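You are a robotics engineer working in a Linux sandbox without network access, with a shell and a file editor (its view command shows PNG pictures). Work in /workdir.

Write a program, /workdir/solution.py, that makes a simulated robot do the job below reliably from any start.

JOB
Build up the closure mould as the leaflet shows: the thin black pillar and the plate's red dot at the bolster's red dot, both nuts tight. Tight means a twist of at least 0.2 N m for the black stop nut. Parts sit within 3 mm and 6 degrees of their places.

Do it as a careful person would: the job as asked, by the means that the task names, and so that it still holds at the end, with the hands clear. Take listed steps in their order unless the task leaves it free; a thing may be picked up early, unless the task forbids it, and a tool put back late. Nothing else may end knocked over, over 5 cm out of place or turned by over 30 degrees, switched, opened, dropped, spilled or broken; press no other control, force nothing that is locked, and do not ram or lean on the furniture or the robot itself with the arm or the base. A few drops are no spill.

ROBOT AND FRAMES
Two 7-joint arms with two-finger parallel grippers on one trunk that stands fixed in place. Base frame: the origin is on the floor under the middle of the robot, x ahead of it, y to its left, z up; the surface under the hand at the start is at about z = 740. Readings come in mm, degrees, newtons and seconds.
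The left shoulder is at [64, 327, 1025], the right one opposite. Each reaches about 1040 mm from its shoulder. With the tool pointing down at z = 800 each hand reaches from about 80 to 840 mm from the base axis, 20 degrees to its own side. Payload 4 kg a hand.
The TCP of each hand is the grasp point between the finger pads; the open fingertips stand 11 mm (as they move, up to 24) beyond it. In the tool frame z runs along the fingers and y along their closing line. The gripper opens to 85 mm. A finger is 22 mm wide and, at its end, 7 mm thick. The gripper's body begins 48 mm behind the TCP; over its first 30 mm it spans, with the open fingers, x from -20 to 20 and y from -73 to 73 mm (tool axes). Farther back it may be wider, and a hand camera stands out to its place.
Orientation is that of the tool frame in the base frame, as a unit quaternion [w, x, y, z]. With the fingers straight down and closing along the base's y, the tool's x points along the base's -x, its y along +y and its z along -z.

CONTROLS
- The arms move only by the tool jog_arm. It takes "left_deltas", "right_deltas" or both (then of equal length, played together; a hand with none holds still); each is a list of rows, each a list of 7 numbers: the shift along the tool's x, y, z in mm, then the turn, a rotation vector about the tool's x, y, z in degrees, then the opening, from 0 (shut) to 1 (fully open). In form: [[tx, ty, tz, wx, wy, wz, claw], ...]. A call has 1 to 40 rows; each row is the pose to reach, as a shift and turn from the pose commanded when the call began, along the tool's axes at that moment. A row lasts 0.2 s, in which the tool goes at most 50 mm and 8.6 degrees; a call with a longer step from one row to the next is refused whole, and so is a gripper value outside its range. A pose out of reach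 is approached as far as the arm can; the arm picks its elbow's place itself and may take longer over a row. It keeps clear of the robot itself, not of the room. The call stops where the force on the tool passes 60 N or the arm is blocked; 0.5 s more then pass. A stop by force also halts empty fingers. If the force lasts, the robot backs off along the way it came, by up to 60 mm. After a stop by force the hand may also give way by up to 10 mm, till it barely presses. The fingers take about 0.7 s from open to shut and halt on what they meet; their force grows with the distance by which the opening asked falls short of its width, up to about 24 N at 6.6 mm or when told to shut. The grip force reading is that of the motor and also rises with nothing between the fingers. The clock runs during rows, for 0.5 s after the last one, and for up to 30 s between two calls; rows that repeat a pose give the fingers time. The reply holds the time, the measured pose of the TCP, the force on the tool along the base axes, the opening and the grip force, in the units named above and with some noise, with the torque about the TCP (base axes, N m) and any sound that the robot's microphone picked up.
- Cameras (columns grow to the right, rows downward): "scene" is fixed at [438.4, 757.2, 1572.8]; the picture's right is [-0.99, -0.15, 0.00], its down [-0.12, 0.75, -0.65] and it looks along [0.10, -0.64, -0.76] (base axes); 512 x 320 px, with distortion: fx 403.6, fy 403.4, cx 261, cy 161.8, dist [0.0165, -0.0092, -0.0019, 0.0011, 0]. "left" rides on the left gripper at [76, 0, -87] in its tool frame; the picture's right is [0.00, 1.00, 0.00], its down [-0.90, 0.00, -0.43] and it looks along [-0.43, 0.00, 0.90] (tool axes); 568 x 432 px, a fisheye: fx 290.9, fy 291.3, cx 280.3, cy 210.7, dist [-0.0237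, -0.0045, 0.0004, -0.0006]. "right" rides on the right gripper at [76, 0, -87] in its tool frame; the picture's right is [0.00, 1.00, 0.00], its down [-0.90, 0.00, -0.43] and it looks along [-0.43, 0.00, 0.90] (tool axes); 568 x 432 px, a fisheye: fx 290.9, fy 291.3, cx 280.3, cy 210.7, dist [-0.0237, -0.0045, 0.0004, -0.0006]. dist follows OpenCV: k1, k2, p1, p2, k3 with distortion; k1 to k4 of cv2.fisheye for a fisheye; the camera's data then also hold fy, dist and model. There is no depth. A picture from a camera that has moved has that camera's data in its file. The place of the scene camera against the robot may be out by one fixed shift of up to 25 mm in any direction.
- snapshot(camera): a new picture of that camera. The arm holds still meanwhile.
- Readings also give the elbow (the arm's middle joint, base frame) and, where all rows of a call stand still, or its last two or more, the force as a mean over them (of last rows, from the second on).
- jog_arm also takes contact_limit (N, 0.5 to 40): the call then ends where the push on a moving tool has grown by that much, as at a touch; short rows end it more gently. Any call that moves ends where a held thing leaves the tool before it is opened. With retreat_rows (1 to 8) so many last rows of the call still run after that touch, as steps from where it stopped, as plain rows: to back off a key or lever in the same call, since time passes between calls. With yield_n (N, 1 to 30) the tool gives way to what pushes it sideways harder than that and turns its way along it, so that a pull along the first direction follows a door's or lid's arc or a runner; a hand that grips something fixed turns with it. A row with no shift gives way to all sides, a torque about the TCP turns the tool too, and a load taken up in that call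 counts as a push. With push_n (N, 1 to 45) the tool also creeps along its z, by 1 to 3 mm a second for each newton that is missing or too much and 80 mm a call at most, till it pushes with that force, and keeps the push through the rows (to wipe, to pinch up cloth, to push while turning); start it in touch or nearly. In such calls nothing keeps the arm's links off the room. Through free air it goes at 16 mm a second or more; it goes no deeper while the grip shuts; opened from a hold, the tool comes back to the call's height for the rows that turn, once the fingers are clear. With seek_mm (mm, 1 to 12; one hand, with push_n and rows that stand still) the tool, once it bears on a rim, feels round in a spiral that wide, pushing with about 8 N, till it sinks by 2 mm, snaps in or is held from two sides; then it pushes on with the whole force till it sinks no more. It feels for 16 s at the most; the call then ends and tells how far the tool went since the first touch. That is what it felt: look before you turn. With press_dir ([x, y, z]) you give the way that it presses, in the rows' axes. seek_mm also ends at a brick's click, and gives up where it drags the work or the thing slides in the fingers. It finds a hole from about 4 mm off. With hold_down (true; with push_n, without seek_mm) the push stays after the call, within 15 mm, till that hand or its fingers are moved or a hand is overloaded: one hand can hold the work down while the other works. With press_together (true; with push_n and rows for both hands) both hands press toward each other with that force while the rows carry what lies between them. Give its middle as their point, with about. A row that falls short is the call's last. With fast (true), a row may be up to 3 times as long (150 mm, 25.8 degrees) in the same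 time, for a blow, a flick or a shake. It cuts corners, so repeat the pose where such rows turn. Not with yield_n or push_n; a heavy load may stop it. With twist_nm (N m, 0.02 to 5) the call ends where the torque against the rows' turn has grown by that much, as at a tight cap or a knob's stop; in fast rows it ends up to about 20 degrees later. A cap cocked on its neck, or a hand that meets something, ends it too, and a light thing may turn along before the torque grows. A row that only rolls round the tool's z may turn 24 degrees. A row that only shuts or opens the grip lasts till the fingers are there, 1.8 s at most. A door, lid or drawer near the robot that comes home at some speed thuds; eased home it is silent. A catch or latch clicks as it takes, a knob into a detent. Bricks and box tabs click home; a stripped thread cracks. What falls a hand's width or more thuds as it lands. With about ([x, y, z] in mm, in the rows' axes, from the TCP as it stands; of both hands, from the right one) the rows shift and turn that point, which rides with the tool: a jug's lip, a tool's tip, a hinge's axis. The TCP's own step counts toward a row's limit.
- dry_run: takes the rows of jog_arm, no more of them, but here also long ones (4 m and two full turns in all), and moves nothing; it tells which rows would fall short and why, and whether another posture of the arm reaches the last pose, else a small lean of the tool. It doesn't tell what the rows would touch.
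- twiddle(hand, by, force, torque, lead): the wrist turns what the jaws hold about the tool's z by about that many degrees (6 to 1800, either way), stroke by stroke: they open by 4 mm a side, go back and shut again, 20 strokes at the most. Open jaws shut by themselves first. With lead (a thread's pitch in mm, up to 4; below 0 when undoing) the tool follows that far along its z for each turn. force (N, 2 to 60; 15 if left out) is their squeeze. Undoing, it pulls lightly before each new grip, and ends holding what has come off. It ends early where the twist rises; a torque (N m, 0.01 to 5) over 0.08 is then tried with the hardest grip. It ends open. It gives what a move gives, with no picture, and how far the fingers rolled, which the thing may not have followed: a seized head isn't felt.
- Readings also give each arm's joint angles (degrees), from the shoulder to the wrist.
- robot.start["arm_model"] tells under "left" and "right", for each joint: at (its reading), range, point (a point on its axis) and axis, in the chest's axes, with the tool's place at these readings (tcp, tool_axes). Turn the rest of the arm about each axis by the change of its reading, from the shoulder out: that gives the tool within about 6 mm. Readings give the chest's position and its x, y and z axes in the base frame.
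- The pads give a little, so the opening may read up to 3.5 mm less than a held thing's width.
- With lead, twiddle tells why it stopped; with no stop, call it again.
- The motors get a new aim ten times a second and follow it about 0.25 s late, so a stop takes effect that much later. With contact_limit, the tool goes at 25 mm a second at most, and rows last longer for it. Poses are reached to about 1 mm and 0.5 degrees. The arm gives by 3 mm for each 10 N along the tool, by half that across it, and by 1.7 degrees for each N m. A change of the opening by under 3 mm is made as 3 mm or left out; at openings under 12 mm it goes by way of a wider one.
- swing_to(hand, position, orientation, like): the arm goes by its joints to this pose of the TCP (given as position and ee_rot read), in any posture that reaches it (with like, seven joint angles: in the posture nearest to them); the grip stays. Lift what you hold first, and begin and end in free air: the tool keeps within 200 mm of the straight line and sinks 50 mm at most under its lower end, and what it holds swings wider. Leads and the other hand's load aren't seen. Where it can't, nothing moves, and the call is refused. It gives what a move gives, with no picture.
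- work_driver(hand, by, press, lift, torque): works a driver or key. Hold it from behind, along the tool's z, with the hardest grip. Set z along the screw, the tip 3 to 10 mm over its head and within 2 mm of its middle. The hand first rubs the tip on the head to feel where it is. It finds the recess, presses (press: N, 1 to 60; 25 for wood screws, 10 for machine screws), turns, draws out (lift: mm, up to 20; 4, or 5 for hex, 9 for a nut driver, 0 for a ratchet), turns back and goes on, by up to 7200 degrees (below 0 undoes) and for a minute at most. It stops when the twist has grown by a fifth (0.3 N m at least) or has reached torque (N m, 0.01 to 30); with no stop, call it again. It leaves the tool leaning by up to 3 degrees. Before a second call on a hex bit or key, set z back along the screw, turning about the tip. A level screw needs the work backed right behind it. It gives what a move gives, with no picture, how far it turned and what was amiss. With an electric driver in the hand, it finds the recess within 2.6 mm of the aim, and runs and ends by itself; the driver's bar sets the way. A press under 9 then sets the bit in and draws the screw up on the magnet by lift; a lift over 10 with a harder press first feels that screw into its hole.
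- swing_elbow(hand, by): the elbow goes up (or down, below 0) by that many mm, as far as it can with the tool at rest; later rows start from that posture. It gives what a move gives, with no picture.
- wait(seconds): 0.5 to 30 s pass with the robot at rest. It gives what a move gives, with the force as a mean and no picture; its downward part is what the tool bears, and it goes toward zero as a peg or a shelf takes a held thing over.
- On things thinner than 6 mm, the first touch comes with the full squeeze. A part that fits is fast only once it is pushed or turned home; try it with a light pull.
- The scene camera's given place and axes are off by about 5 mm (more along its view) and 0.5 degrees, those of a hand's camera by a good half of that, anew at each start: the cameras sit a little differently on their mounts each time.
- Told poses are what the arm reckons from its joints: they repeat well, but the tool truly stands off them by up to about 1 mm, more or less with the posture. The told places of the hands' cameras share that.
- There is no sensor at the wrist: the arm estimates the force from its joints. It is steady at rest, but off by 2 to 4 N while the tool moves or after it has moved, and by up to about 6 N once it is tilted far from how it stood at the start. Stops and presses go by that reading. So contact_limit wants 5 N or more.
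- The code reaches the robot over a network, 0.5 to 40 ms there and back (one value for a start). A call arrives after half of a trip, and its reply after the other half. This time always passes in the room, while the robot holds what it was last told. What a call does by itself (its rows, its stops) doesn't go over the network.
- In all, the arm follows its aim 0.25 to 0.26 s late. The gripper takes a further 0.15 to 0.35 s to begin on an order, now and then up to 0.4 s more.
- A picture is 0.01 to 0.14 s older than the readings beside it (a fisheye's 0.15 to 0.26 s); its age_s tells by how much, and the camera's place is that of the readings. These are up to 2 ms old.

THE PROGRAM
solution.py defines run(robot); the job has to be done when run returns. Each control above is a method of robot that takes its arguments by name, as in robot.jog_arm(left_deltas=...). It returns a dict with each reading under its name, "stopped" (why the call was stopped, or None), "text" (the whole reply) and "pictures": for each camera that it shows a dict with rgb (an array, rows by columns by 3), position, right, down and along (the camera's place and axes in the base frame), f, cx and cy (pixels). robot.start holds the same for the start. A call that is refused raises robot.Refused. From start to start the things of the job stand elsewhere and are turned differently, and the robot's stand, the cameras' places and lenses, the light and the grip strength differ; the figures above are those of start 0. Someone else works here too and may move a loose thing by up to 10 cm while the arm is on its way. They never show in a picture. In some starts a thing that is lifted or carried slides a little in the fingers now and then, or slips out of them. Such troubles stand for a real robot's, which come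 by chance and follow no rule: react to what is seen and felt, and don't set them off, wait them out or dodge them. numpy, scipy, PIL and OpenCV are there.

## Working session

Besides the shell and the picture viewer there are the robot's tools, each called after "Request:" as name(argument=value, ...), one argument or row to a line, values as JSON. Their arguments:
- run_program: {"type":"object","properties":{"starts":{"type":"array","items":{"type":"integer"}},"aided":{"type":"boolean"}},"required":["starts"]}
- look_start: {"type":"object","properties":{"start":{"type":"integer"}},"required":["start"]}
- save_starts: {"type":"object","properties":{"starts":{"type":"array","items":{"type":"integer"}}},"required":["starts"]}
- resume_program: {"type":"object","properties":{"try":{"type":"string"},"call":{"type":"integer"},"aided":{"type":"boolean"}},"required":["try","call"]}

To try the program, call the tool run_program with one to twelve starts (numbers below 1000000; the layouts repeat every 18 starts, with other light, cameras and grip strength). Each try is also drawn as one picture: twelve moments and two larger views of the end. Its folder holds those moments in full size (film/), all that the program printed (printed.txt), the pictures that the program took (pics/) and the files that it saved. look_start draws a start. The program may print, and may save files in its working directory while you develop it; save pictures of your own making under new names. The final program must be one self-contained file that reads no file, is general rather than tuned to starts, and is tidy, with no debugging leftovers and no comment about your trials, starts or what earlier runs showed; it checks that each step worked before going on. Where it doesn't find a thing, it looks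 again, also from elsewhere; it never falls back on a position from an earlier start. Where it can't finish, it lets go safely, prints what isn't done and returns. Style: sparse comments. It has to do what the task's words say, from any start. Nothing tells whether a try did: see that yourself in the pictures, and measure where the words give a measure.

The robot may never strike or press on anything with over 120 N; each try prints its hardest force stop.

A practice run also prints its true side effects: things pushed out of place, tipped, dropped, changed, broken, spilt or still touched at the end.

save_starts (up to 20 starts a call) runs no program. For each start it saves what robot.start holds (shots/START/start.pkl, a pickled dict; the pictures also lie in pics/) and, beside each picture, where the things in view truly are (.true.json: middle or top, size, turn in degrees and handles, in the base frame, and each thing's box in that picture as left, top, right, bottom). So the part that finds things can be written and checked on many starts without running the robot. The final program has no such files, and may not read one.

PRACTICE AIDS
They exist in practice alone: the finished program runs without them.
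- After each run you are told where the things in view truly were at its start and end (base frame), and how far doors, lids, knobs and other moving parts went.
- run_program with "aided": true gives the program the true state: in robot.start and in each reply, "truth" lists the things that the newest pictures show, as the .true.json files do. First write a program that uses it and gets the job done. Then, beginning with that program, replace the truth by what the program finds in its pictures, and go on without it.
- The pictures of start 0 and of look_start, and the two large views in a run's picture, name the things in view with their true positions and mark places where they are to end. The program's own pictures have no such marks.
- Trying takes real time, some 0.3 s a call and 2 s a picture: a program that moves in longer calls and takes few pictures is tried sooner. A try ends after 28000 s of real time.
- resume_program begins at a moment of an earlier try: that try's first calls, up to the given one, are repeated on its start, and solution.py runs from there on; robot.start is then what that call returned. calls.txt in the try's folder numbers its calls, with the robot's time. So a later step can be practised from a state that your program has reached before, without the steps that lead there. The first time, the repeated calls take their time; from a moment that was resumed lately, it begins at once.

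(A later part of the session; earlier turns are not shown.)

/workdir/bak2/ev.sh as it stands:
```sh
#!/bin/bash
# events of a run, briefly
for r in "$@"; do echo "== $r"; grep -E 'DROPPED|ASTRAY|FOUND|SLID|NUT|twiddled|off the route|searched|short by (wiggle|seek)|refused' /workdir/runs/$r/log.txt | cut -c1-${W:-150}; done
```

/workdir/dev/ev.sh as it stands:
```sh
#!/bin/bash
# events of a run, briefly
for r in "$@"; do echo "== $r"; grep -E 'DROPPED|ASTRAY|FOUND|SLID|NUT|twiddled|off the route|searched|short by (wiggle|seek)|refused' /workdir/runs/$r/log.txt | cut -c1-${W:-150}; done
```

Request:
run_program(
  starts=[19,21,72,73,74,75,79,81,82,83,88,89],
  aided=true,
)

```text
start 19: the program ran to its end; ended at 1123 s after 382 calls; force stops 0; side effects: none; picture: runs/017_start19/film.png
truly, at the start (base frame, mm): thin black pillar middle [744.0, 259.0, 787.0], turned -78.0 degrees; die spring middle [572.0, -420.0, 752.0], turned 5.0 degrees; guide pillar middle [755.0, 209.0, 787.0], turned -78.0 degrees; die spring middle [581.0, -261.0, 752.0], turned -122.0 degrees; guide pillar middle [721.0, 361.0, 787.0], turned -78.0 degrees; die spring middle [684.0, -514.0, 752.0], turned 136.0 degrees; guide pillar middle [733.0, 310.0, 787.0], turned -78.0 degrees; die spring middle [537.0, -187.0, 752.0], turned -108.0 degrees; mould core middle [526.0, 301.0, 776.0], turned 89.0 degrees; stripper ring middle [511.0, -113.0, 748.0], turned -79.0 degrees; mould core middle [596.0, 161.0, 776.0], turned -14.0 degrees; stripper ring middle [501.0, -394.0, 748.0], turned 124.0 degrees; mould core middle [544.0, 130.0, 776.0], turned -92.0 degrees; stripper ring middle [735.0, -92.0, 748.0], turned 127.0 degrees; mould core middle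 [531.0, 9.0, 776.0], turned 120.0 degrees; stripper ring middle [584.0, -364.0, 748.0], turned -84.0 degrees
truly, at the end (base frame, mm): thin black pillar middle [594.0, 46.0, 809.0], turned -107.0 degrees; die spring middle [595.0, -106.0, 804.0], turned 95.0 degrees; guide pillar middle [686.0, -106.0, 808.0], turned -123.0 degrees; die spring middle [594.0, 46.0, 804.0], turned 177.0 degrees; guide pillar middle [594.0, -106.0, 808.0], turned -108.0 degrees; die spring middle [687.0, -106.0, 804.0], turned 106.0 degrees; guide pillar middle [686.0, 46.0, 808.0], turned -108.0 degrees; mould core middle [613.0, -63.0, 812.0], turned 89.0 degrees; stripper ring middle [668.0, -63.0, 827.0], turned -124.0 degrees; mould core middle [667.0, 3.0, 812.0], turned 0.0 degrees; stripper ring middle [614.0, -63.0, 827.0], turned 170.0 degrees; mould core middle [613.0, 3.0, 812.0], turned -90.0 degrees; stripper ring middle [668.0, 3.0, 827.0], turned 142.0 degrees; mould core middle [667.0, -63.0, 812.0], turned 91.0 degrees; stripper ring middle [614.0, 3.0, 827.0], turned -98.0 degrees; stripper plate middle [641.0, -30.0, 838.0], turned -90.0 degrees
The mould is built up and both nuts are tight.

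start 21: the program ran to its end; ended at 1626 s after 390 calls; force stops 0; side effects: none; picture: runs/017_start21/film.png
truly, at the start (base frame, mm): thin black pillar middle [654.0, -363.0, 787.0], turned -123.0 degrees; die spring middle [373.0, -449.0, 752.0], turned 162.0 degrees; guide pillar middle [626.0, -407.0, 787.0], turned -123.0 degrees; die spring middle [163.0, -867.0, 752.0], turned 165.0 degrees; guide pillar middle [711.0, -276.0, 787.0], turned -123.0 degrees; die spring middle [173.0, -683.0, 752.0], turned -56.0 degrees; guide pillar middle [682.0, -319.0, 787.0], turned -123.0 degrees; die spring middle [238.0, -632.0, 752.0], turned 100.0 degrees; mould core middle [660.0, -518.0, 776.0], turned 52.0 degrees; stripper ring middle [293.0, -478.0, 748.0], turned -13.0 degrees; mould core middle [588.0, -577.0, 776.0], turned 170.0 degrees; stripper ring middle [108.0, -666.0, 748.0], turned -164.0 degrees; mould core middle [469.0, -377.0, 776.0], turned -80.0 degrees; stripper ring middle [136.0, -738.0, 748.0], turned -34.0 degrees; mould core middle [690.0, -90.0, 776.0], turned 33.0 degrees; stripper ring middle [312.0, -581.0, 748.0], turned 100.0 degrees
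truly, at the end (base frame, mm): thin black pillar middle [488.0, -423.0, 808.0], turned -138.0 degrees; die spring middle [381.0, -530.0, 804.0], turned 165.0 degrees; guide pillar middle [446.0, -595.0, 808.0], turned -138.0 degrees; die spring middle [487.0, -424.0, 804.0], turned 149.0 degrees; guide pillar middle [381.0, -530.0, 808.0], turned -153.0 degrees; die spring middle [553.0, -488.0, 804.0], turned 4.0 degrees; guide pillar middle [553.0, -488.0, 808.0], turned -139.0 degrees; die spring middle [446.0, -595.0, 804.0], turned 84.0 degrees; mould core middle [471.0, -466.0, 812.0], turned 45.0 degrees; stripper ring middle [424.0, -513.0, 827.0], turned 16.0 degrees; mould core middle [509.0, -505.0, 812.0], turned 135.0 degrees; stripper ring middle [510.0, -506.0, 827.0], turned -104.0 degrees; mould core middle [463.0, -551.0, 812.0], turned -45.0 degrees; stripper ring middle [472.0, -466.0, 827.0], turned -20.0 degrees; mould core middle [424.0, -513.0, 812.0], turned -44.0 degrees; stripper ring middle [462.0, -551.0, 827.0], turned 129.0 degrees
Looking again: the fingers did not close on the spring.
Looking again: the plate slipped out of the fingers.
The mould is built up and both nuts are tight.

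start 72: the program ran to its end; ended at 1132 s after 362 calls; force stops 0; side effects: none; picture: runs/017_start72/film.png
truly, at the start (base frame, mm): thin black pillar middle [724.0, 302.0, 787.0], turned -77.0 degrees; die spring middle [546.0, -18.0, 752.0], turned -125.0 degrees; guide pillar middle [736.0, 252.0, 787.0], turned -77.0 degrees; die spring middle [680.0, -108.0, 752.0], turned -93.0 degrees; guide pillar middle [700.0, 404.0, 787.0], turned -77.0 degrees; die spring middle [541.0, -183.0, 752.0], turned -7.0 degrees; guide pillar middle [712.0, 353.0, 787.0], turned -77.0 degrees; die spring middle [502.0, -135.0, 752.0], turned 88.0 degrees; mould core middle [517.0, 424.0, 776.0], turned -164.0 degrees; stripper ring middle [470.0, -53.0, 748.0], turned -132.0 degrees; mould core middle [493.0, 120.0, 776.0], turned 88.0 degrees; stripper ring middle [583.0, -104.0, 748.0], turned 17.0 degrees; mould core middle [631.0, 244.0, 776.0], turned -170.0 degrees; stripper ring middle [606.0, -168.0, 748.0], turned -112.0 degrees; mould core middle [730.0, 37.0, 776.0], turned -62.0 degrees; stripper ring middle [603.0, -359.0, 748.0], turned 4.0 degrees
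truly, at the end (base frame, mm): thin black pillar middle [594.0, 146.0, 809.0], turned -92.0 degrees; guide pillar middle [594.0, -6.0, 808.0], turned -107.0 degrees; die spring middle [595.0, -6.0, 804.0], turned -63.0 degrees; guide pillar middle [686.0, 146.0, 808.0], turned -107.0 degrees; die spring middle [687.0, -7.0, 804.0], turned -8.0 degrees; guide pillar middle [686.0, -6.0, 808.0], turned -107.0 degrees; mould core middle [667.0, 37.0, 812.0], turned 180.0 degrees; stripper ring middle [614.0, 103.0, 827.0], turned -104.0 degrees; mould core middle [667.0, 103.0, 812.0], turned 90.0 degrees; stripper ring middle [668.0, 103.0, 827.0], turned 76.0 degrees; mould core middle [613.0, 103.0, 812.0], turned -179.0 degrees; stripper ring middle [668.0, 38.0, 827.0], turned -98.0 degrees; mould core middle [613.0, 37.0, 812.0], turned -90.0 degrees; stripper ring middle [613.0, 37.0, 827.0], turned 33.0 degrees; stripper plate middle [641.0, 70.0, 838.0], turned -90.0 degrees; black stop nut middle [640.0, -10.0, 843.0], turned 135.0 degrees
The mould is built up and both nuts are tight.

start 73: the program ran to its end; ended at 1195 s after 400 calls; force stops 0; side effects: none; picture: runs/017_start73/film.png
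truly, at the start (base frame, mm): thin black pillar middle [744.0, 259.0, 787.0], turned -78.0 degrees; die spring middle [572.0, -420.0, 752.0], turned 5.0 degrees; guide pillar middle [755.0, 209.0, 787.0], turned -78.0 degrees; die spring middle [581.0, -261.0, 752.0], turned -122.0 degrees; guide pillar middle [721.0, 361.0, 787.0], turned -78.0 degrees; die spring middle [684.0, -514.0, 752.0], turned 136.0 degrees; guide pillar middle [733.0, 310.0, 787.0], turned -78.0 degrees; die spring middle [537.0, -187.0, 752.0], turned -108.0 degrees; mould core middle [526.0, 301.0, 776.0], turned 89.0 degrees; stripper ring middle [511.0, -113.0, 748.0], turned -79.0 degrees; mould core middle [596.0, 161.0, 776.0], turned -14.0 degrees; stripper ring middle [501.0, -394.0, 748.0], turned 124.0 degrees; mould core middle [544.0, 130.0, 776.0], turned -92.0 degrees; stripper ring middle [735.0, -92.0, 748.0], turned 127.0 degrees; mould core middle [531.0, 9.0, 776.0], turned 120.0 degrees; stripper ring middle [584.0, -364.0, 748.0], turned -84.0 degrees
truly, at the end (base frame, mm): thin black pillar middle [594.0, 46.0, 809.0], turned -108.0 degrees; die spring middle [595.0, -106.0, 804.0], turned 95.0 degrees; guide pillar middle [686.0, -106.0, 808.0], turned -123.0 degrees; die spring middle [687.0, -106.0, 804.0], turned 177.0 degrees; guide pillar middle [594.0, -106.0, 808.0], turned -108.0 degrees; guide pillar middle [686.0, 46.0, 808.0], turned -108.0 degrees; die spring middle [594.0, 46.0, 804.0], turned -169.0 degrees; mould core middle [613.0, -63.0, 812.0], turned 0.0 degrees; stripper ring middle [667.0, -63.0, 827.0], turned -125.0 degrees; mould core middle [667.0, 3.0, 812.0], turned -1.0 degrees; stripper ring middle [613.0, -63.0, 827.0],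 turned 169.0 degrees; mould core middle [613.0, 3.0, 812.0], turned -90.0 degrees; stripper ring middle [613.0, 3.0, 827.0], turned 113.0 degrees; mould core middle [667.0, -63.0, 812.0], turned 92.0 degrees; stripper ring middle [667.0, 3.0, 827.0], turned -84.0 degrees; stripper plate middle [641.0, -30.0, 838.0], turned -90.0 degrees
The mould is built up and both nuts are tight.

start 74: the program ran to its end; ended at 1409 s after 430 calls; force stops 0; side effects: none; picture: runs/017_start74/film.png
truly, at the start (base frame, mm): thin black pillar middle [736.0, 275.0, 787.0], turned -82.0 degrees; die spring middle [552.0, -23.0, 752.0], turned 164.0 degrees; guide pillar middle [743.0, 224.0, 787.0], turned -82.0 degrees; die spring middle [595.0, -186.0, 752.0], turned -49.0 degrees; guide pillar middle [722.0, 378.0, 787.0], turned -82.0 degrees; die spring middle [969.0, -234.0, 752.0], turned -19.0 degrees; guide pillar middle [729.0, 327.0, 787.0], turned -82.0 degrees; die spring middle [675.0, -466.0, 752.0], turned -11.0 degrees; mould core middle [573.0, 441.0, 776.0], turned 17.0 degrees; stripper ring middle [623.0, -320.0, 748.0], turned 129.0 degrees; mould core middle [635.0, 163.0, 776.0], turned -142.0 degrees; stripper ring middle [618.0, -402.0, 748.0], turned 49.0 degrees; mould core middle [804.0, 53.0, 776.0], turned 165.0 degrees; stripper ring middle [643.0, -252.0, 748.0], turned -127.0 degrees; mould core middle [604.0, 20.0, 776.0], turned 40.0 degrees; stripper ring middle [578.0, -240.0, 748.0], turned -92.0 degrees
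truly, at the end (base frame, mm): thin black pillar middle [644.0, 46.0, 809.0], turned -112.0 degrees; die spring middle [645.0, 45.0, 804.0], turned 148.0 degrees; guide pillar middle [736.0, -106.0, 808.0], turned -67.0 degrees; guide pillar middle [736.0, 46.0, 809.0], turned -112.0 degrees; die spring middle [645.0, -105.0, 804.0], turned -79.0 degrees; guide pillar middle [644.0, -106.0, 808.0], turned -113.0 degrees; die spring middle [737.0, -106.0, 804.0], turned 34.0 degrees; mould core middle [717.0, 3.0, 812.0], turned -90.0 degrees; stripper ring middle [664.0, 3.0, 827.0], turned 114.0 degrees; mould core middle [663.0, 3.0, 812.0], turned -180.0 degrees; stripper ring middle [717.0, -63.0, 827.0], turned 86.0 degrees; mould core middle [663.0, -63.0, 812.0], turned 179.0 degrees; stripper ring middle [718.0, 3.0, 827.0], turned -68.0 degrees; mould core middle [717.0, -63.0, 812.0], turned 90.0 degrees; stripper ring middle [664.0, -63.0, 827.0], turned -78.0 degrees; stripper plate middle [691.0, -29.0, 838.0], turned -90.0 degrees
Looking again: the ring slipped out of the fingers.
Looking again: the nut slipped out of the fingers.
The mould is built up and both nuts are tight.

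start 75: the program ran to its end; ended at 971 s after 329 calls; force stops 0; side effects: none; picture: runs/017_start75/film.png
truly, at the start (base frame, mm): thin black pillar middle [654.0, -363.0, 787.0], turned -123.0 degrees; die spring middle [373.0, -449.0, 752.0], turned 162.0 degrees; guide pillar middle [626.0, -407.0, 787.0], turned -123.0 degrees; die spring middle [163.0, -867.0, 752.0], turned 165.0 degrees; guide pillar middle [711.0, -276.0, 787.0], turned -123.0 degrees; die spring middle [173.0, -683.0, 752.0], turned -56.0 degrees; guide pillar middle [682.0, -319.0, 787.0], turned -123.0 degrees; die spring middle [238.0, -632.0, 752.0], turned 100.0 degrees; mould core middle [660.0, -518.0, 776.0], turned 52.0 degrees; stripper ring middle [293.0, -478.0, 748.0], turned -13.0 degrees; mould core middle [588.0, -577.0, 776.0], turned 170.0 degrees; stripper ring middle [108.0, -666.0, 748.0], turned -164.0 degrees; mould core middle [469.0, -377.0, 776.0], turned -80.0 degrees; stripper ring middle [136.0, -738.0, 748.0], turned -34.0 degrees; mould core middle [690.0, -90.0, 776.0], turned 33.0 degrees; stripper ring middle [312.0, -581.0, 748.0], turned 100.0 degrees
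truly, at the end (base frame, mm): thin black pillar middle [488.0, -423.0, 809.0], turned -138.0 degrees; die spring middle [381.0, -530.0, 804.0], turned -168.0 degrees; guide pillar middle [446.0, -596.0, 809.0], turned -138.0 degrees; guide pillar middle [381.0, -530.0, 809.0], turned -152.0 degrees; guide pillar middle [553.0, -488.0, 809.0], turned -137.0 degrees; die spring middle [446.0, -596.0, 804.0], turned 86.0 degrees; mould core middle [471.0, -467.0, 812.0], turned 46.0 degrees; stripper ring middle [424.0, -514.0, 827.0], turned 17.0 degrees; mould core middle [509.0, -505.0, 812.0], turned 135.0 degrees; stripper ring middle [509.0, -505.0, 827.0], turned -103.0 degrees; mould core middle [463.0, -551.0, 812.0], turned -46.0 degrees; stripper ring middle [471.0, -467.0, 827.0], turned -19.0 degrees; mould core middle [424.0, -513.0, 812.0], turned -43.0 degrees; stripper ring middle [463.0, -551.0, 827.0], turned 115.0 degrees; stripper plate middle [467.0, -510.0, 838.0], turned -135.0 degrees; black stop nut middle [410.0, -566.0, 843.0], turned 49.0 degrees
The mould is built up and both nuts are tight.

start 79: the program ran to its end; ended at 1190 s after 432 calls; force stops 0; side effects: none; picture: runs/017_start79/film.png
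truly, at the start (base frame, mm): thin black pillar middle [757.0, 304.0, 787.0], turned -111.0 degrees; die spring middle [791.0, -72.0, 752.0], turned 166.0 degrees; guide pillar middle [738.0, 256.0, 787.0], turned -111.0 degrees; die spring middle [609.0, -493.0, 752.0], turned 79.0 degrees; guide pillar middle [795.0, 401.0, 787.0], turned -111.0 degrees; die spring middle [598.0, -124.0, 752.0], turned -166.0 degrees; guide pillar middle [776.0, 353.0, 787.0], turned -111.0 degrees; die spring middle [740.0, -462.0, 752.0], turned 86.0 degrees; mould core middle [573.0, 173.0, 776.0], turned 134.0 degrees; stripper ring middle [547.0, -114.0, 748.0], turned 86.0 degrees; mould core middle [657.0, 242.0, 776.0], turned -44.0 degrees; stripper ring middle [588.0, 29.0, 748.0], turned -56.0 degrees; mould core middle [649.0, 172.0, 776.0], turned 81.0 degrees; stripper ring middle [605.0, -340.0, 748.0], turned 127.0 degrees; mould core middle [600.0, 308.0, 776.0], turned -158.0 degrees; stripper ring middle [539.0, -331.0, 748.0], turned -173.0 degrees
truly, at the end (base frame, mm): thin black pillar middle [644.0, 96.0, 809.0], turned -119.0 degrees; die spring middle [645.0, -56.0, 804.0], turned -179.0 degrees; guide pillar middle [736.0, 96.0, 809.0], turned -126.0 degrees; die spring middle [736.0, -56.0, 804.0], turned 110.0 degrees; guide pillar middle [736.0, -56.0, 809.0], turned -127.0 degrees; die spring middle [645.0, 95.0, 804.0], turned 164.0 degrees; guide pillar middle [644.0, -56.0, 809.0], turned -134.0 degrees; mould core middle [717.0, -13.0, 812.0], turned 90.0 degrees; stripper ring middle [664.0, 52.0, 827.0], turned 101.0 degrees; mould core middle [663.0, -14.0, 812.0], turned -90.0 degrees; stripper ring middle [718.0, 52.0, 827.0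], turned -56.0 degrees; mould core middle [717.0, 52.0, 812.0], turned 90.0 degrees; stripper ring middle [718.0, -14.0, 827.0], turned 67.0 degrees; mould core middle [663.0, 53.0, 812.0], turned -179.0 degrees; stripper ring middle [664.0, -14.0, 827.0], turned -116.0 degrees; stripper plate middle [691.0, 19.0, 838.0], turned -90.0 degrees
Looking again: the ring slipped out of the fingers.
Looking again: the ring slipped out of the fingers.
The mould is built up and both nuts are tight.

start 81: the program ran to its end; ended at 1568 s after 634 calls; force stops 0; side effects: none; picture: runs/017_start81/film.png
truly, at the start (base frame, mm): thin black pillar middle [437.0, 686.0, 787.0], turned -27.0 degrees; die spring middle [764.0, 94.0, 752.0], turned 111.0 degrees; guide pillar middle [483.0, 662.0, 787.0], turned -27.0 degrees; die spring middle [767.0, 395.0, 752.0], turned -47.0 degrees; guide pillar middle [344.0, 733.0, 787.0], turned -27.0 degrees; die spring middle [754.0, 243.0, 752.0], turned -50.0 degrees; guide pillar middle [391.0, 709.0, 787.0], turned -27.0 degrees; die spring middle [710.0, 310.0, 752.0], turned -167.0 degrees; mould core middle [309.0, 514.0, 776.0], turned -104.0 degrees; stripper ring middle [587.0, 267.0, 748.0], turned -92.0 degrees; mould core middle [298.0, 619.0, 776.0], turned -132.0 degrees; stripper ring middle [869.0, 238.0, 748.0], turned -104.0 degrees; mould core middle [502.0, 548.0, 776.0], turned 18.0 degrees; stripper ring middle [705.0, 155.0, 748.0], turned 121.0 degrees; mould core middle [757.0, 489.0, 776.0], turned -22.0 degrees; stripper ring middle [816.0, 70.0, 748.0], turned 125.0 degrees
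truly, at the end (base frame, mm): thin black pillar middle [529.0, 453.0, 808.0], turned -58.0 degrees; die spring middle [702.0, 411.0, 804.0], turned 94.0 degrees; guide pillar middle [701.0, 411.0, 808.0], turned -77.0 degrees; guide pillar middle [594.0, 518.0, 808.0], turned -73.0 degrees; die spring middle [636.0, 345.0, 804.0], turned -154.0 degrees; guide pillar middle [636.0, 345.0, 808.0], turned 75.0 degrees; die spring middle [530.0, 453.0, 804.0], turned -152.0 degrees; mould core middle [658.0, 428.0, 812.0], turned -135.0 degrees; stripper ring middle [573.0, 436.0, 827.0], turned -73.0 degrees; mould core middle [611.0, 474.0, 812.0], turned -135.0 degrees; stripper ring middle [658.0, 428.0, 827.0], turned -29.0 degrees; mould core middle [573.0, 436.0, 812.0], turned 45.0 degrees; stripper ring middle [611.0, 475.0, 827.0], turned -165.0 degrees; mould core middle [619.0, 389.0, 812.0], turned -45.0 degrees; stripper ring middle [620.0, 390.0, 827.0], turned 155.0 degrees; stripper plate middle [616.0, 432.0, 838.0], turned -45.0 degrees
Looking again: the pillar slipped out of the fingers.
Looking again: the spring slipped out of the fingers.
Looking again: the spring slipped out of the fingers.
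Looking again: the spring was held awkwardly.
Looking again: the plate slipped out of the fingers.
Looking again: the ring slipped out of the fingers.
Looking again: the nut slipped out of the fingers.
Looking again: the nut slipped out of the fingers.
The mould is built up and both nuts are tight.

start 82: the program ran to its end; ended at 1117 s after 380 calls; force stops 0; side effects: none; picture: runs/017_start82/film.png
truly, at the start (base frame, mm): thin black pillar middle [650.0, 290.0, 787.0], turned -106.0 degrees; die spring middle [477.0, -417.0, 752.0], turned -102.0 degrees; guide pillar middle [636.0, 240.0, 787.0], turned -106.0 degrees; die spring middle [444.0, -162.0, 752.0], turned 145.0 degrees; guide pillar middle [678.0, 390.0, 787.0], turned -106.0 degrees; die spring middle [495.0, -123.0, 752.0], turned 54.0 degrees; guide pillar middle [664.0, 340.0, 787.0], turned -106.0 degrees; die spring middle [505.0, -196.0, 752.0], turned 90.0 degrees; mould core middle [505.0, 125.0, 776.0], turned 119.0 degrees; stripper ring middle [461.0, -251.0, 748.0], turned 151.0 degrees; mould core middle [467.0, 190.0, 776.0], turned 50.0 degrees; stripper ring middle [462.0, 5.0, 748.0], turned -90.0 degrees; mould core middle [620.0, 470.0, 776.0], turned -139.0 degrees; stripper ring middle [532.0, -320.0, 748.0], turned 112.0 degrees; mould core middle [710.0, -38.0, 776.0], turned -104.0 degrees; stripper ring middle [441.0, -57.0, 748.0], turned 157.0 degrees
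truly, at the end (base frame, mm): thin black pillar middle [544.0, 146.0, 808.0], turned -121.0 degrees; die spring middle [545.0, -6.0, 804.0], turned -42.0 degrees; guide pillar middle [544.0, -6.0, 808.0], turned -120.0 degrees; guide pillar middle [636.0, -6.0, 808.0], turned -135.0 degrees; guide pillar middle [636.0, 146.0, 808.0], turned -136.0 degrees; die spring middle [636.0, -7.0, 804.0], turned 90.0 degrees; mould core middle [617.0, 37.0, 812.0], turned 91.0 degrees; stripper ring middle [618.0, 37.0, 827.0], turned -179.0 degrees; mould core middle [617.0, 103.0, 812.0], turned 89.0 degrees; stripper ring middle [618.0, 103.0, 827.0], turned -29.0 degrees; mould core middle [563.0, 103.0, 812.0], turned -179.0 degrees; stripper ring middle [563.0, 38.0, 827.0], turned 142.0 degrees; mould core middle [563.0, 37.0, 812.0], turned -90.0 degrees; stripper ring middle [564.0, 103.0, 827.0], turned 173.0 degrees; stripper plate middle [590.0, 70.0, 838.0], turned -90.0 degrees; black stop nut middle [590.0, -10.0, 843.0], turned 74.0 degrees
The mould is built up and both nuts are tight.

start 83: the program ran to its end; ended at 1133 s after 475 calls; force stops 0; side effects: cm ring on the floor; picture: runs/017_start83/film.png
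truly, at the start (base frame, mm): thin black pillar middle [614.0, 163.0, 787.0], turned -87.0 degrees; die spring middle [649.0, -18.0, 752.0], turned -92.0 degrees; guide pillar middle [617.0, 111.0, 787.0], turned -87.0 degrees; die spring middle [495.0, -429.0, 752.0], turned 136.0 degrees; guide pillar middle [610.0, 266.0, 787.0], turned -87.0 degrees; die spring middle [429.0, -316.0, 752.0], turned -119.0 degrees; guide pillar middle [612.0, 215.0, 787.0], turned -87.0 degrees; die spring middle [653.0, -83.0, 752.0], turned -31.0 degrees; mould core middle [453.0, 415.0, 776.0], turned -98.0 degrees; stripper ring middle [394.0, -65.0, 748.0], turned -171.0 degrees; mould core middle [753.0, 266.0, 776.0], turned -68.0 degrees; stripper ring middle [504.0, -305.0, 748.0], turned 62.0 degrees; mould core middle [536.0, 315.0, 776.0], turned -23.0 degrees; stripper ring middle [614.0, -269.0, 748.0], turned -168.0 degrees; mould core middle [424.0, -137.0, 776.0], turned 48.0 degrees; stripper ring middle [428.0, -258.0, 748.0], turned 179.0 degrees
truly, at the end (base frame, mm): guide pillar middle [494.0, -156.0, 809.0], turned -133.0 degrees; die spring middle [587.0, -156.0, 804.0], turned 106.0 degrees; guide pillar middle [586.0, -156.0, 808.0], turned -166.0 degrees; die spring middle [495.0, -156.0, 804.0], turned -111.0 degrees; guide pillar middle [586.0, -4.0, 808.0], turned -114.0 degrees; mould core middle [513.0, -113.0, 812.0], turned 179.0 degrees; stripper ring middle [567.0, -47.0, 827.0], turned -112.0 degrees; mould core middle [567.0, -113.0, 812.0], turned -90.0 degrees; stripper ring middle [513.0, -47.0, 827.0], turned 47.0 degrees; mould core middle [513.0, -47.0, 812.0], turned -90.0 degrees; stripper ring middle [-944.0, -819.0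, 18.0], turned 98.0 degrees; mould core middle [567.0, -47.0, 812.0], turned 90.0 degrees; stripper ring middle [376.0, -282.0, 758.0], turned 112.0 degrees; stripper plate middle [541.0, -80.0, 838.0], turned -90.0 degrees; black stop nut middle [414.0, 59.0, 754.0], turned 167.0 degrees
Looking again: the pillar slipped out of the fingers.
Looking again: the ring slipped out of the fingers.
Looking again: the ring slipped out of the fingers.
Looking again: the left arm does not get to its place.
Stopped: row 1 steps farther than a row can; nothing moved. Not built in: 2 ring, 2 nut.

start 88: the program ran to its end; ended at 1158 s after 389 calls; force stops 0; side effects: none; picture: runs/017_start88/film.png
truly, at the start (base frame, mm): thin black pillar middle [654.0, 171.0, 787.0], turned -106.0 degrees; die spring middle [659.0, -213.0, 752.0], turned -173.0 degrees; guide pillar middle [639.0, 121.0, 787.0], turned -106.0 degrees; die spring middle [677.0, -297.0, 752.0], turned 17.0 degrees; guide pillar middle [683.0, 271.0, 787.0], turned -106.0 degrees; die spring middle [562.0, -282.0, 752.0], turned 82.0 degrees; guide pillar middle [669.0, 221.0, 787.0], turned -106.0 degrees; die spring middle [441.0, -370.0, 752.0], turned -61.0 degrees; mould core middle [556.0, 214.0, 776.0], turned 43.0 degrees; stripper ring middle [459.0, -35.0, 748.0], turned 84.0 degrees; mould core middle [844.0, 125.0, 776.0], turned -178.0 degrees; stripper ring middle [497.0, -138.0, 748.0], turned 21.0 degrees; mould core middle [435.0, -108.0, 776.0], turned 127.0 degrees; stripper ring middle [426.0, -177.0, 748.0], turned -6.0 degrees; mould core middle [581.0, 369.0, 776.0], turned -155.0 degrees; stripper ring middle [468.0, -513.0, 748.0], turned 161.0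 degrees
truly, at the end (base frame, mm): thin black pillar middle [544.0, -4.0, 808.0], turned -122.0 degrees; die spring middle [636.0, -157.0, 804.0], turned -159.0 degrees; guide pillar middle [636.0, -4.0, 808.0], turned -124.0 degrees; guide pillar middle [544.0, -156.0, 808.0], turned -149.0 degrees; die spring middle [545.0, -5.0, 804.0], turned 37.0 degrees; guide pillar middle [636.0, -156.0, 809.0], turned -141.0 degrees; die spring middle [545.0, -156.0, 804.0], turned -16.0 degrees; mould core middle [617.0, -47.0, 812.0], turned 0.0 degrees; stripper ring middle [618.0, -47.0, 827.0], turned 69.0 degrees; mould core middle [563.0, -113.0, 812.0], turned 179.0 degrees; stripper ring middle [564.0, -113.0, 827.0], turned 46.0 degrees; mould core middle [617.0, -113.0, 812.0], turned 92.0 degrees; stripper ring middle [617.0, -113.0, 827.0], turned -51.0 degrees; mould core middle [563.0, -47.0, 812.0], turned -179.0 degrees; stripper ring middle [563.0, -47.0, 827.0], turned 176.0 degrees; stripper plate middle [591.0, -80.0, 838.0], turned -90.0 degrees
Looking again: the pillar slipped out of the fingers.
Looking again: the ring slipped out of the fingers.
The mould is built up and both nuts are tight.

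start 89: the program ran to its end; ended at 1305 s after 451 calls; force stops 0; side effects: none; picture: runs/017_start89/film.png
truly, at the start (base frame, mm): thin black pillar middle [675.0, 189.0, 787.0], turned -93.0 degrees; die spring middle [566.0, -365.0, 752.0], turned -44.0 degrees; guide pillar middle [672.0, 137.0, 787.0], turned -93.0 degrees; die spring middle [563.0, -437.0, 752.0], turned 102.0 degrees; guide pillar middle [681.0, 293.0, 787.0], turned -93.0 degrees; die spring middle [519.0, -130.0, 752.0], turned -7.0 degrees; guide pillar middle [678.0, 241.0, 787.0], turned -93.0 degrees; die spring middle [485.0, -350.0, 752.0], turned -134.0 degrees; mould core middle [610.0, 261.0, 776.0], turned 114.0 degrees; stripper ring middle [491.0, -191.0, 748.0], turned 147.0 degrees; mould core middle [580.0, 370.0, 776.0], turned -65.0 degrees; stripper ring middle [505.0, -62.0, 748.0], turned 110.0 degrees; mould core middle [525.0, 184.0, 776.0], turned 39.0 degrees; stripper ring middle [894.0, -259.0, 748.0], turned 155.0 degrees; mould core middle [699.0, 376.0, 776.0], turned 34.0 degrees; stripper ring middle [544.0, -272.0, 748.0], turned 47.0 degrees
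truly, at the end (base frame, mm): thin black pillar middle [594.0, -4.0, 809.0], turned -108.0 degrees; guide pillar middle [594.0, -156.0, 808.0], turned -109.0 degrees; die spring middle [595.0, -156.0, 804.0], turned 142.0 degrees; guide pillar middle [686.0, -4.0, 809.0], turned -123.0 degrees; die spring middle [595.0, -5.0, 804.0], turned -7.0 degrees; guide pillar middle [686.0, -156.0, 808.0], turned 177.0 degrees; die spring middle [685.0, -156.0, 804.0], turned 136.0 degrees; mould core middle [613.0, -113.0, 812.0], turned 0.0 degrees; stripper ring middle [667.0, -112.0, 827.0], turned 100.0 degrees; mould core middle [667.0, -113.0, 812.0], turned 179.0 degrees; stripper ring middle [613.0, -47.0, 827.0], turned 51.0 degrees; mould core middle [667.0, -47.0, 812.0], turned 0.0 degrees; stripper ring middle [613.0, -113.0, 827.0], turned 126.0 degrees; mould core middle [613.0, -47.0, 812.0], turned 0.0 degrees; stripper ring middle [668.0, -47.0, 827.0], turned 3.0 degrees; stripper plate middle [640.0, -80.0, 838.0], turned -90.0 degrees
Looking again: the fingers did not close on the spring.
Looking again: the nut slipped out of the fingers.
Looking again: the nut slipped out of the fingers.
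Looking again: the nut was held awkwardly.
Looking again: the nut slipped out of the fingers.
The mould is built up and both nuts are tight.
```

```bash
cd /workdir/dev; W=170 ./ev.sh 017_start83; grep -n -E 'MOVE|BUILT' ../runs/017_start83/log.txt | tail -12 | cut -c1-260; tail -40 ../runs/017_start83/log.txt | cut -c1-260
```

```text
== 017_start83
[47 136s]   short by wiggle -0.22
[76 187s]   short by wiggle -0.66
[91 216s]   short by wiggle -0.61
[103 235s] DROPPED pillar [611.03 213.43 837.23]
[104 237s] ASTRAY the pillar slipped out of the fingers
[241 501s] DROPPED ring [511.94 -47.63 880.88]
[242 503s] ASTRAY the ring slipped out of the fingers
[355 783s] DROPPED ring [ 427.73 -259.03  905.8 ]
[356 784s] ASTRAY the ring slipped out of the fingers
[365 810s]   FOUND ring [ 375.3  -282.6   757.49] 90.0 true err [-0.7 -0.6 -0.5]
[435 990s]   off the route None
[438 1004s]   off the route None
[441 1018s]   off the route None
[443 1031s] ASTRAY the left arm does not get to its place
[444 1038s]   off the route None
[447 1051s]   off the route None
[450 1065s]   off the route None
[467 1106s]   off the route None
[472 1123s]   off the route None
296:[206 431s] BUILT spring [76. 46. 52.]
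297:[206 431s] MOVE spring right [ 428.21 -316.64  751.7 ] tilt 0.0 to [ 493.74 -156.95  791.95] 0.0 cost 0.67 final True swing None pick 30.0 [-0.  5.  0.] put 45.0 [ 0.  5. -0.]
315:[219 456s] BUILT spring [ 76. -46.  52.]
316:[219 456s] MOVE plate right [ 707.2  -429.97  761.17] tilt 0.0 to [539.73 -80.94 816.65] 0.0 cost 0.12 final True swing None pick -40.29 [0. 0. 0.] put 90.0 [ 0.  0. -0.]
335:[233 483s] BUILT plate [ 0.   0.  76.7]
336:[233 483s] MOVE ring right [ 612.93 -269.78  748.07] tilt 0.0 to [512.73 -47.95 818.65] 0.0 cost 1.24 final True swing None pick 0.0 [0. 0. 0.] put -15.0 [ 0.  0. -0.]
460:[320 703s] MOVE ring right [ 503.26 -305.23  748.04] tilt 0.0 to [512.73 -47.95 818.65] 0.0 cost 1.36 final True swing None pick 0.0 [0. 0. 0.] put -15.0 [ 0.  0. -0.]
478:[333 736s] BUILT ring [-33.  -27.   78.7]
479:[333 736s] MOVE ring left [393.12 -65.77 747.27] tilt 0.0 to [566.73 -47.94 818.65] 0.0 cost 1.25 final True swing None pick -45.0 [0. 0. 0.] put 15.0 [ 0.  0. -0.]
499:[347 768s] BUILT ring [-33.   27.   78.7]
500:[347 768s] MOVE ring left [ 427.06 -258.87  748.11] tilt 0.0 to [ 566.73 -113.94  818.65] 0.0 cost 1.55 final True swing None pick -60.0 [-0. -5. -0.] put -45.0 [ 0. -5.  0.]
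616:[433 969s] MOVE ring left [ 375.35 -282.99  757.58] tilt 90.0 to [ 572. -353.  740.] 0.0 cost 3.76 final False swing None pick -158.15 [ 0. 45. -0.] put -90.0 [  0. -45.   0.]
<run_path>.Astray: the left arm does not get to its place

During handling of the above exception, another exception occurred:

Traceback (most recent call last):
  File "solution.py", line 1851, in run
    job.work()
    ~~~~~~~~^^
  File "solution.py", line 1831, in work
    self.recover(*(self.clear_hands() or (trouble.spot, trouble.yaw)))
    ~~~~~~~~~~~~^^^^^^^^^^^^^^^^^^^^^^^^^^^^^^^^^^^^^^^^^^^^^^^^^^^^^^
  File "solution.py", line 1404, in recover
    views = self.look_round(spot, 45 * ((looks + len(self.doubted) + 1) % 2))
  File "solution.py", line 1228, in look_round
    return self.pictures_from([self.view_pose(at(spot, 770), eye) for eye in eyes])
           ~~~~~~~~~~~~~~~~~~^^^^^^^^^^^^^^^^^^^^^^^^^^^^^^^^^^^^^^^^^^^^^^^^^^^^^^
  File "solution.py", line 1216, in pictures_from
    self.travel(arm, *mine.pop(0))
    ~~~~~~~~~~~^^^^^^^^^^^^^^^^^^^
  File "solution.py", line 1184, in travel
    arm.jog(self.route(arm, p, R, margin))
    ~~~~~~~^^^^^^^^^^^^^^^^^^^^^^^^^^^^^^^
  File "solution.py", line 864, in jog
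    self.read(self.robot.jog_arm(**{self.name + '_deltas': rows}, **options))
              ~~~~~~~~~~~~~~~~~~^^^^^^^^^^^^^^^^^^^^^^^^^^^^^^^^^^^^^^^^^^^^
  File "solution.py", line 1877, in call
    reply = getattr(self.r, name)(**kw)
Refused: row 1 steps farther than a row can; nothing moved

[471 1122s]   route [170.   150.     2.   495.24]
[472 1123s]     mv l 33  to [ 306.6  682.4 1080. ] err [ -71.1 -888.5  163.5] [ 18.6 -31.1 -46.7] F [-1.2  0.2 -0.6] w 85.2 q [ 93  44  21  15  24 118 -72] 
[472 1123s]   off the route None
[473 1124s]     mv l 2  to [ 235.5 -206.1 1243.5] err [0.4 0.2 0. ] [-0.  0.  0.] F [-0.9  0.2 -0.7] w 85.2 q [ 93  44  21  15  24 118 -72] 
[474 1131s]   route [  0.     0.     0.57 378.52]
[475 1133s]     mv l 7  to [ 306.6  682.4 1080. ] err [-0.1 -0.2  0.5] [0.1 0.1 0. ] F [-0.9  0.7 -0.2] w 85.2 q [-53  16   3  81  -1  83   1] 
```

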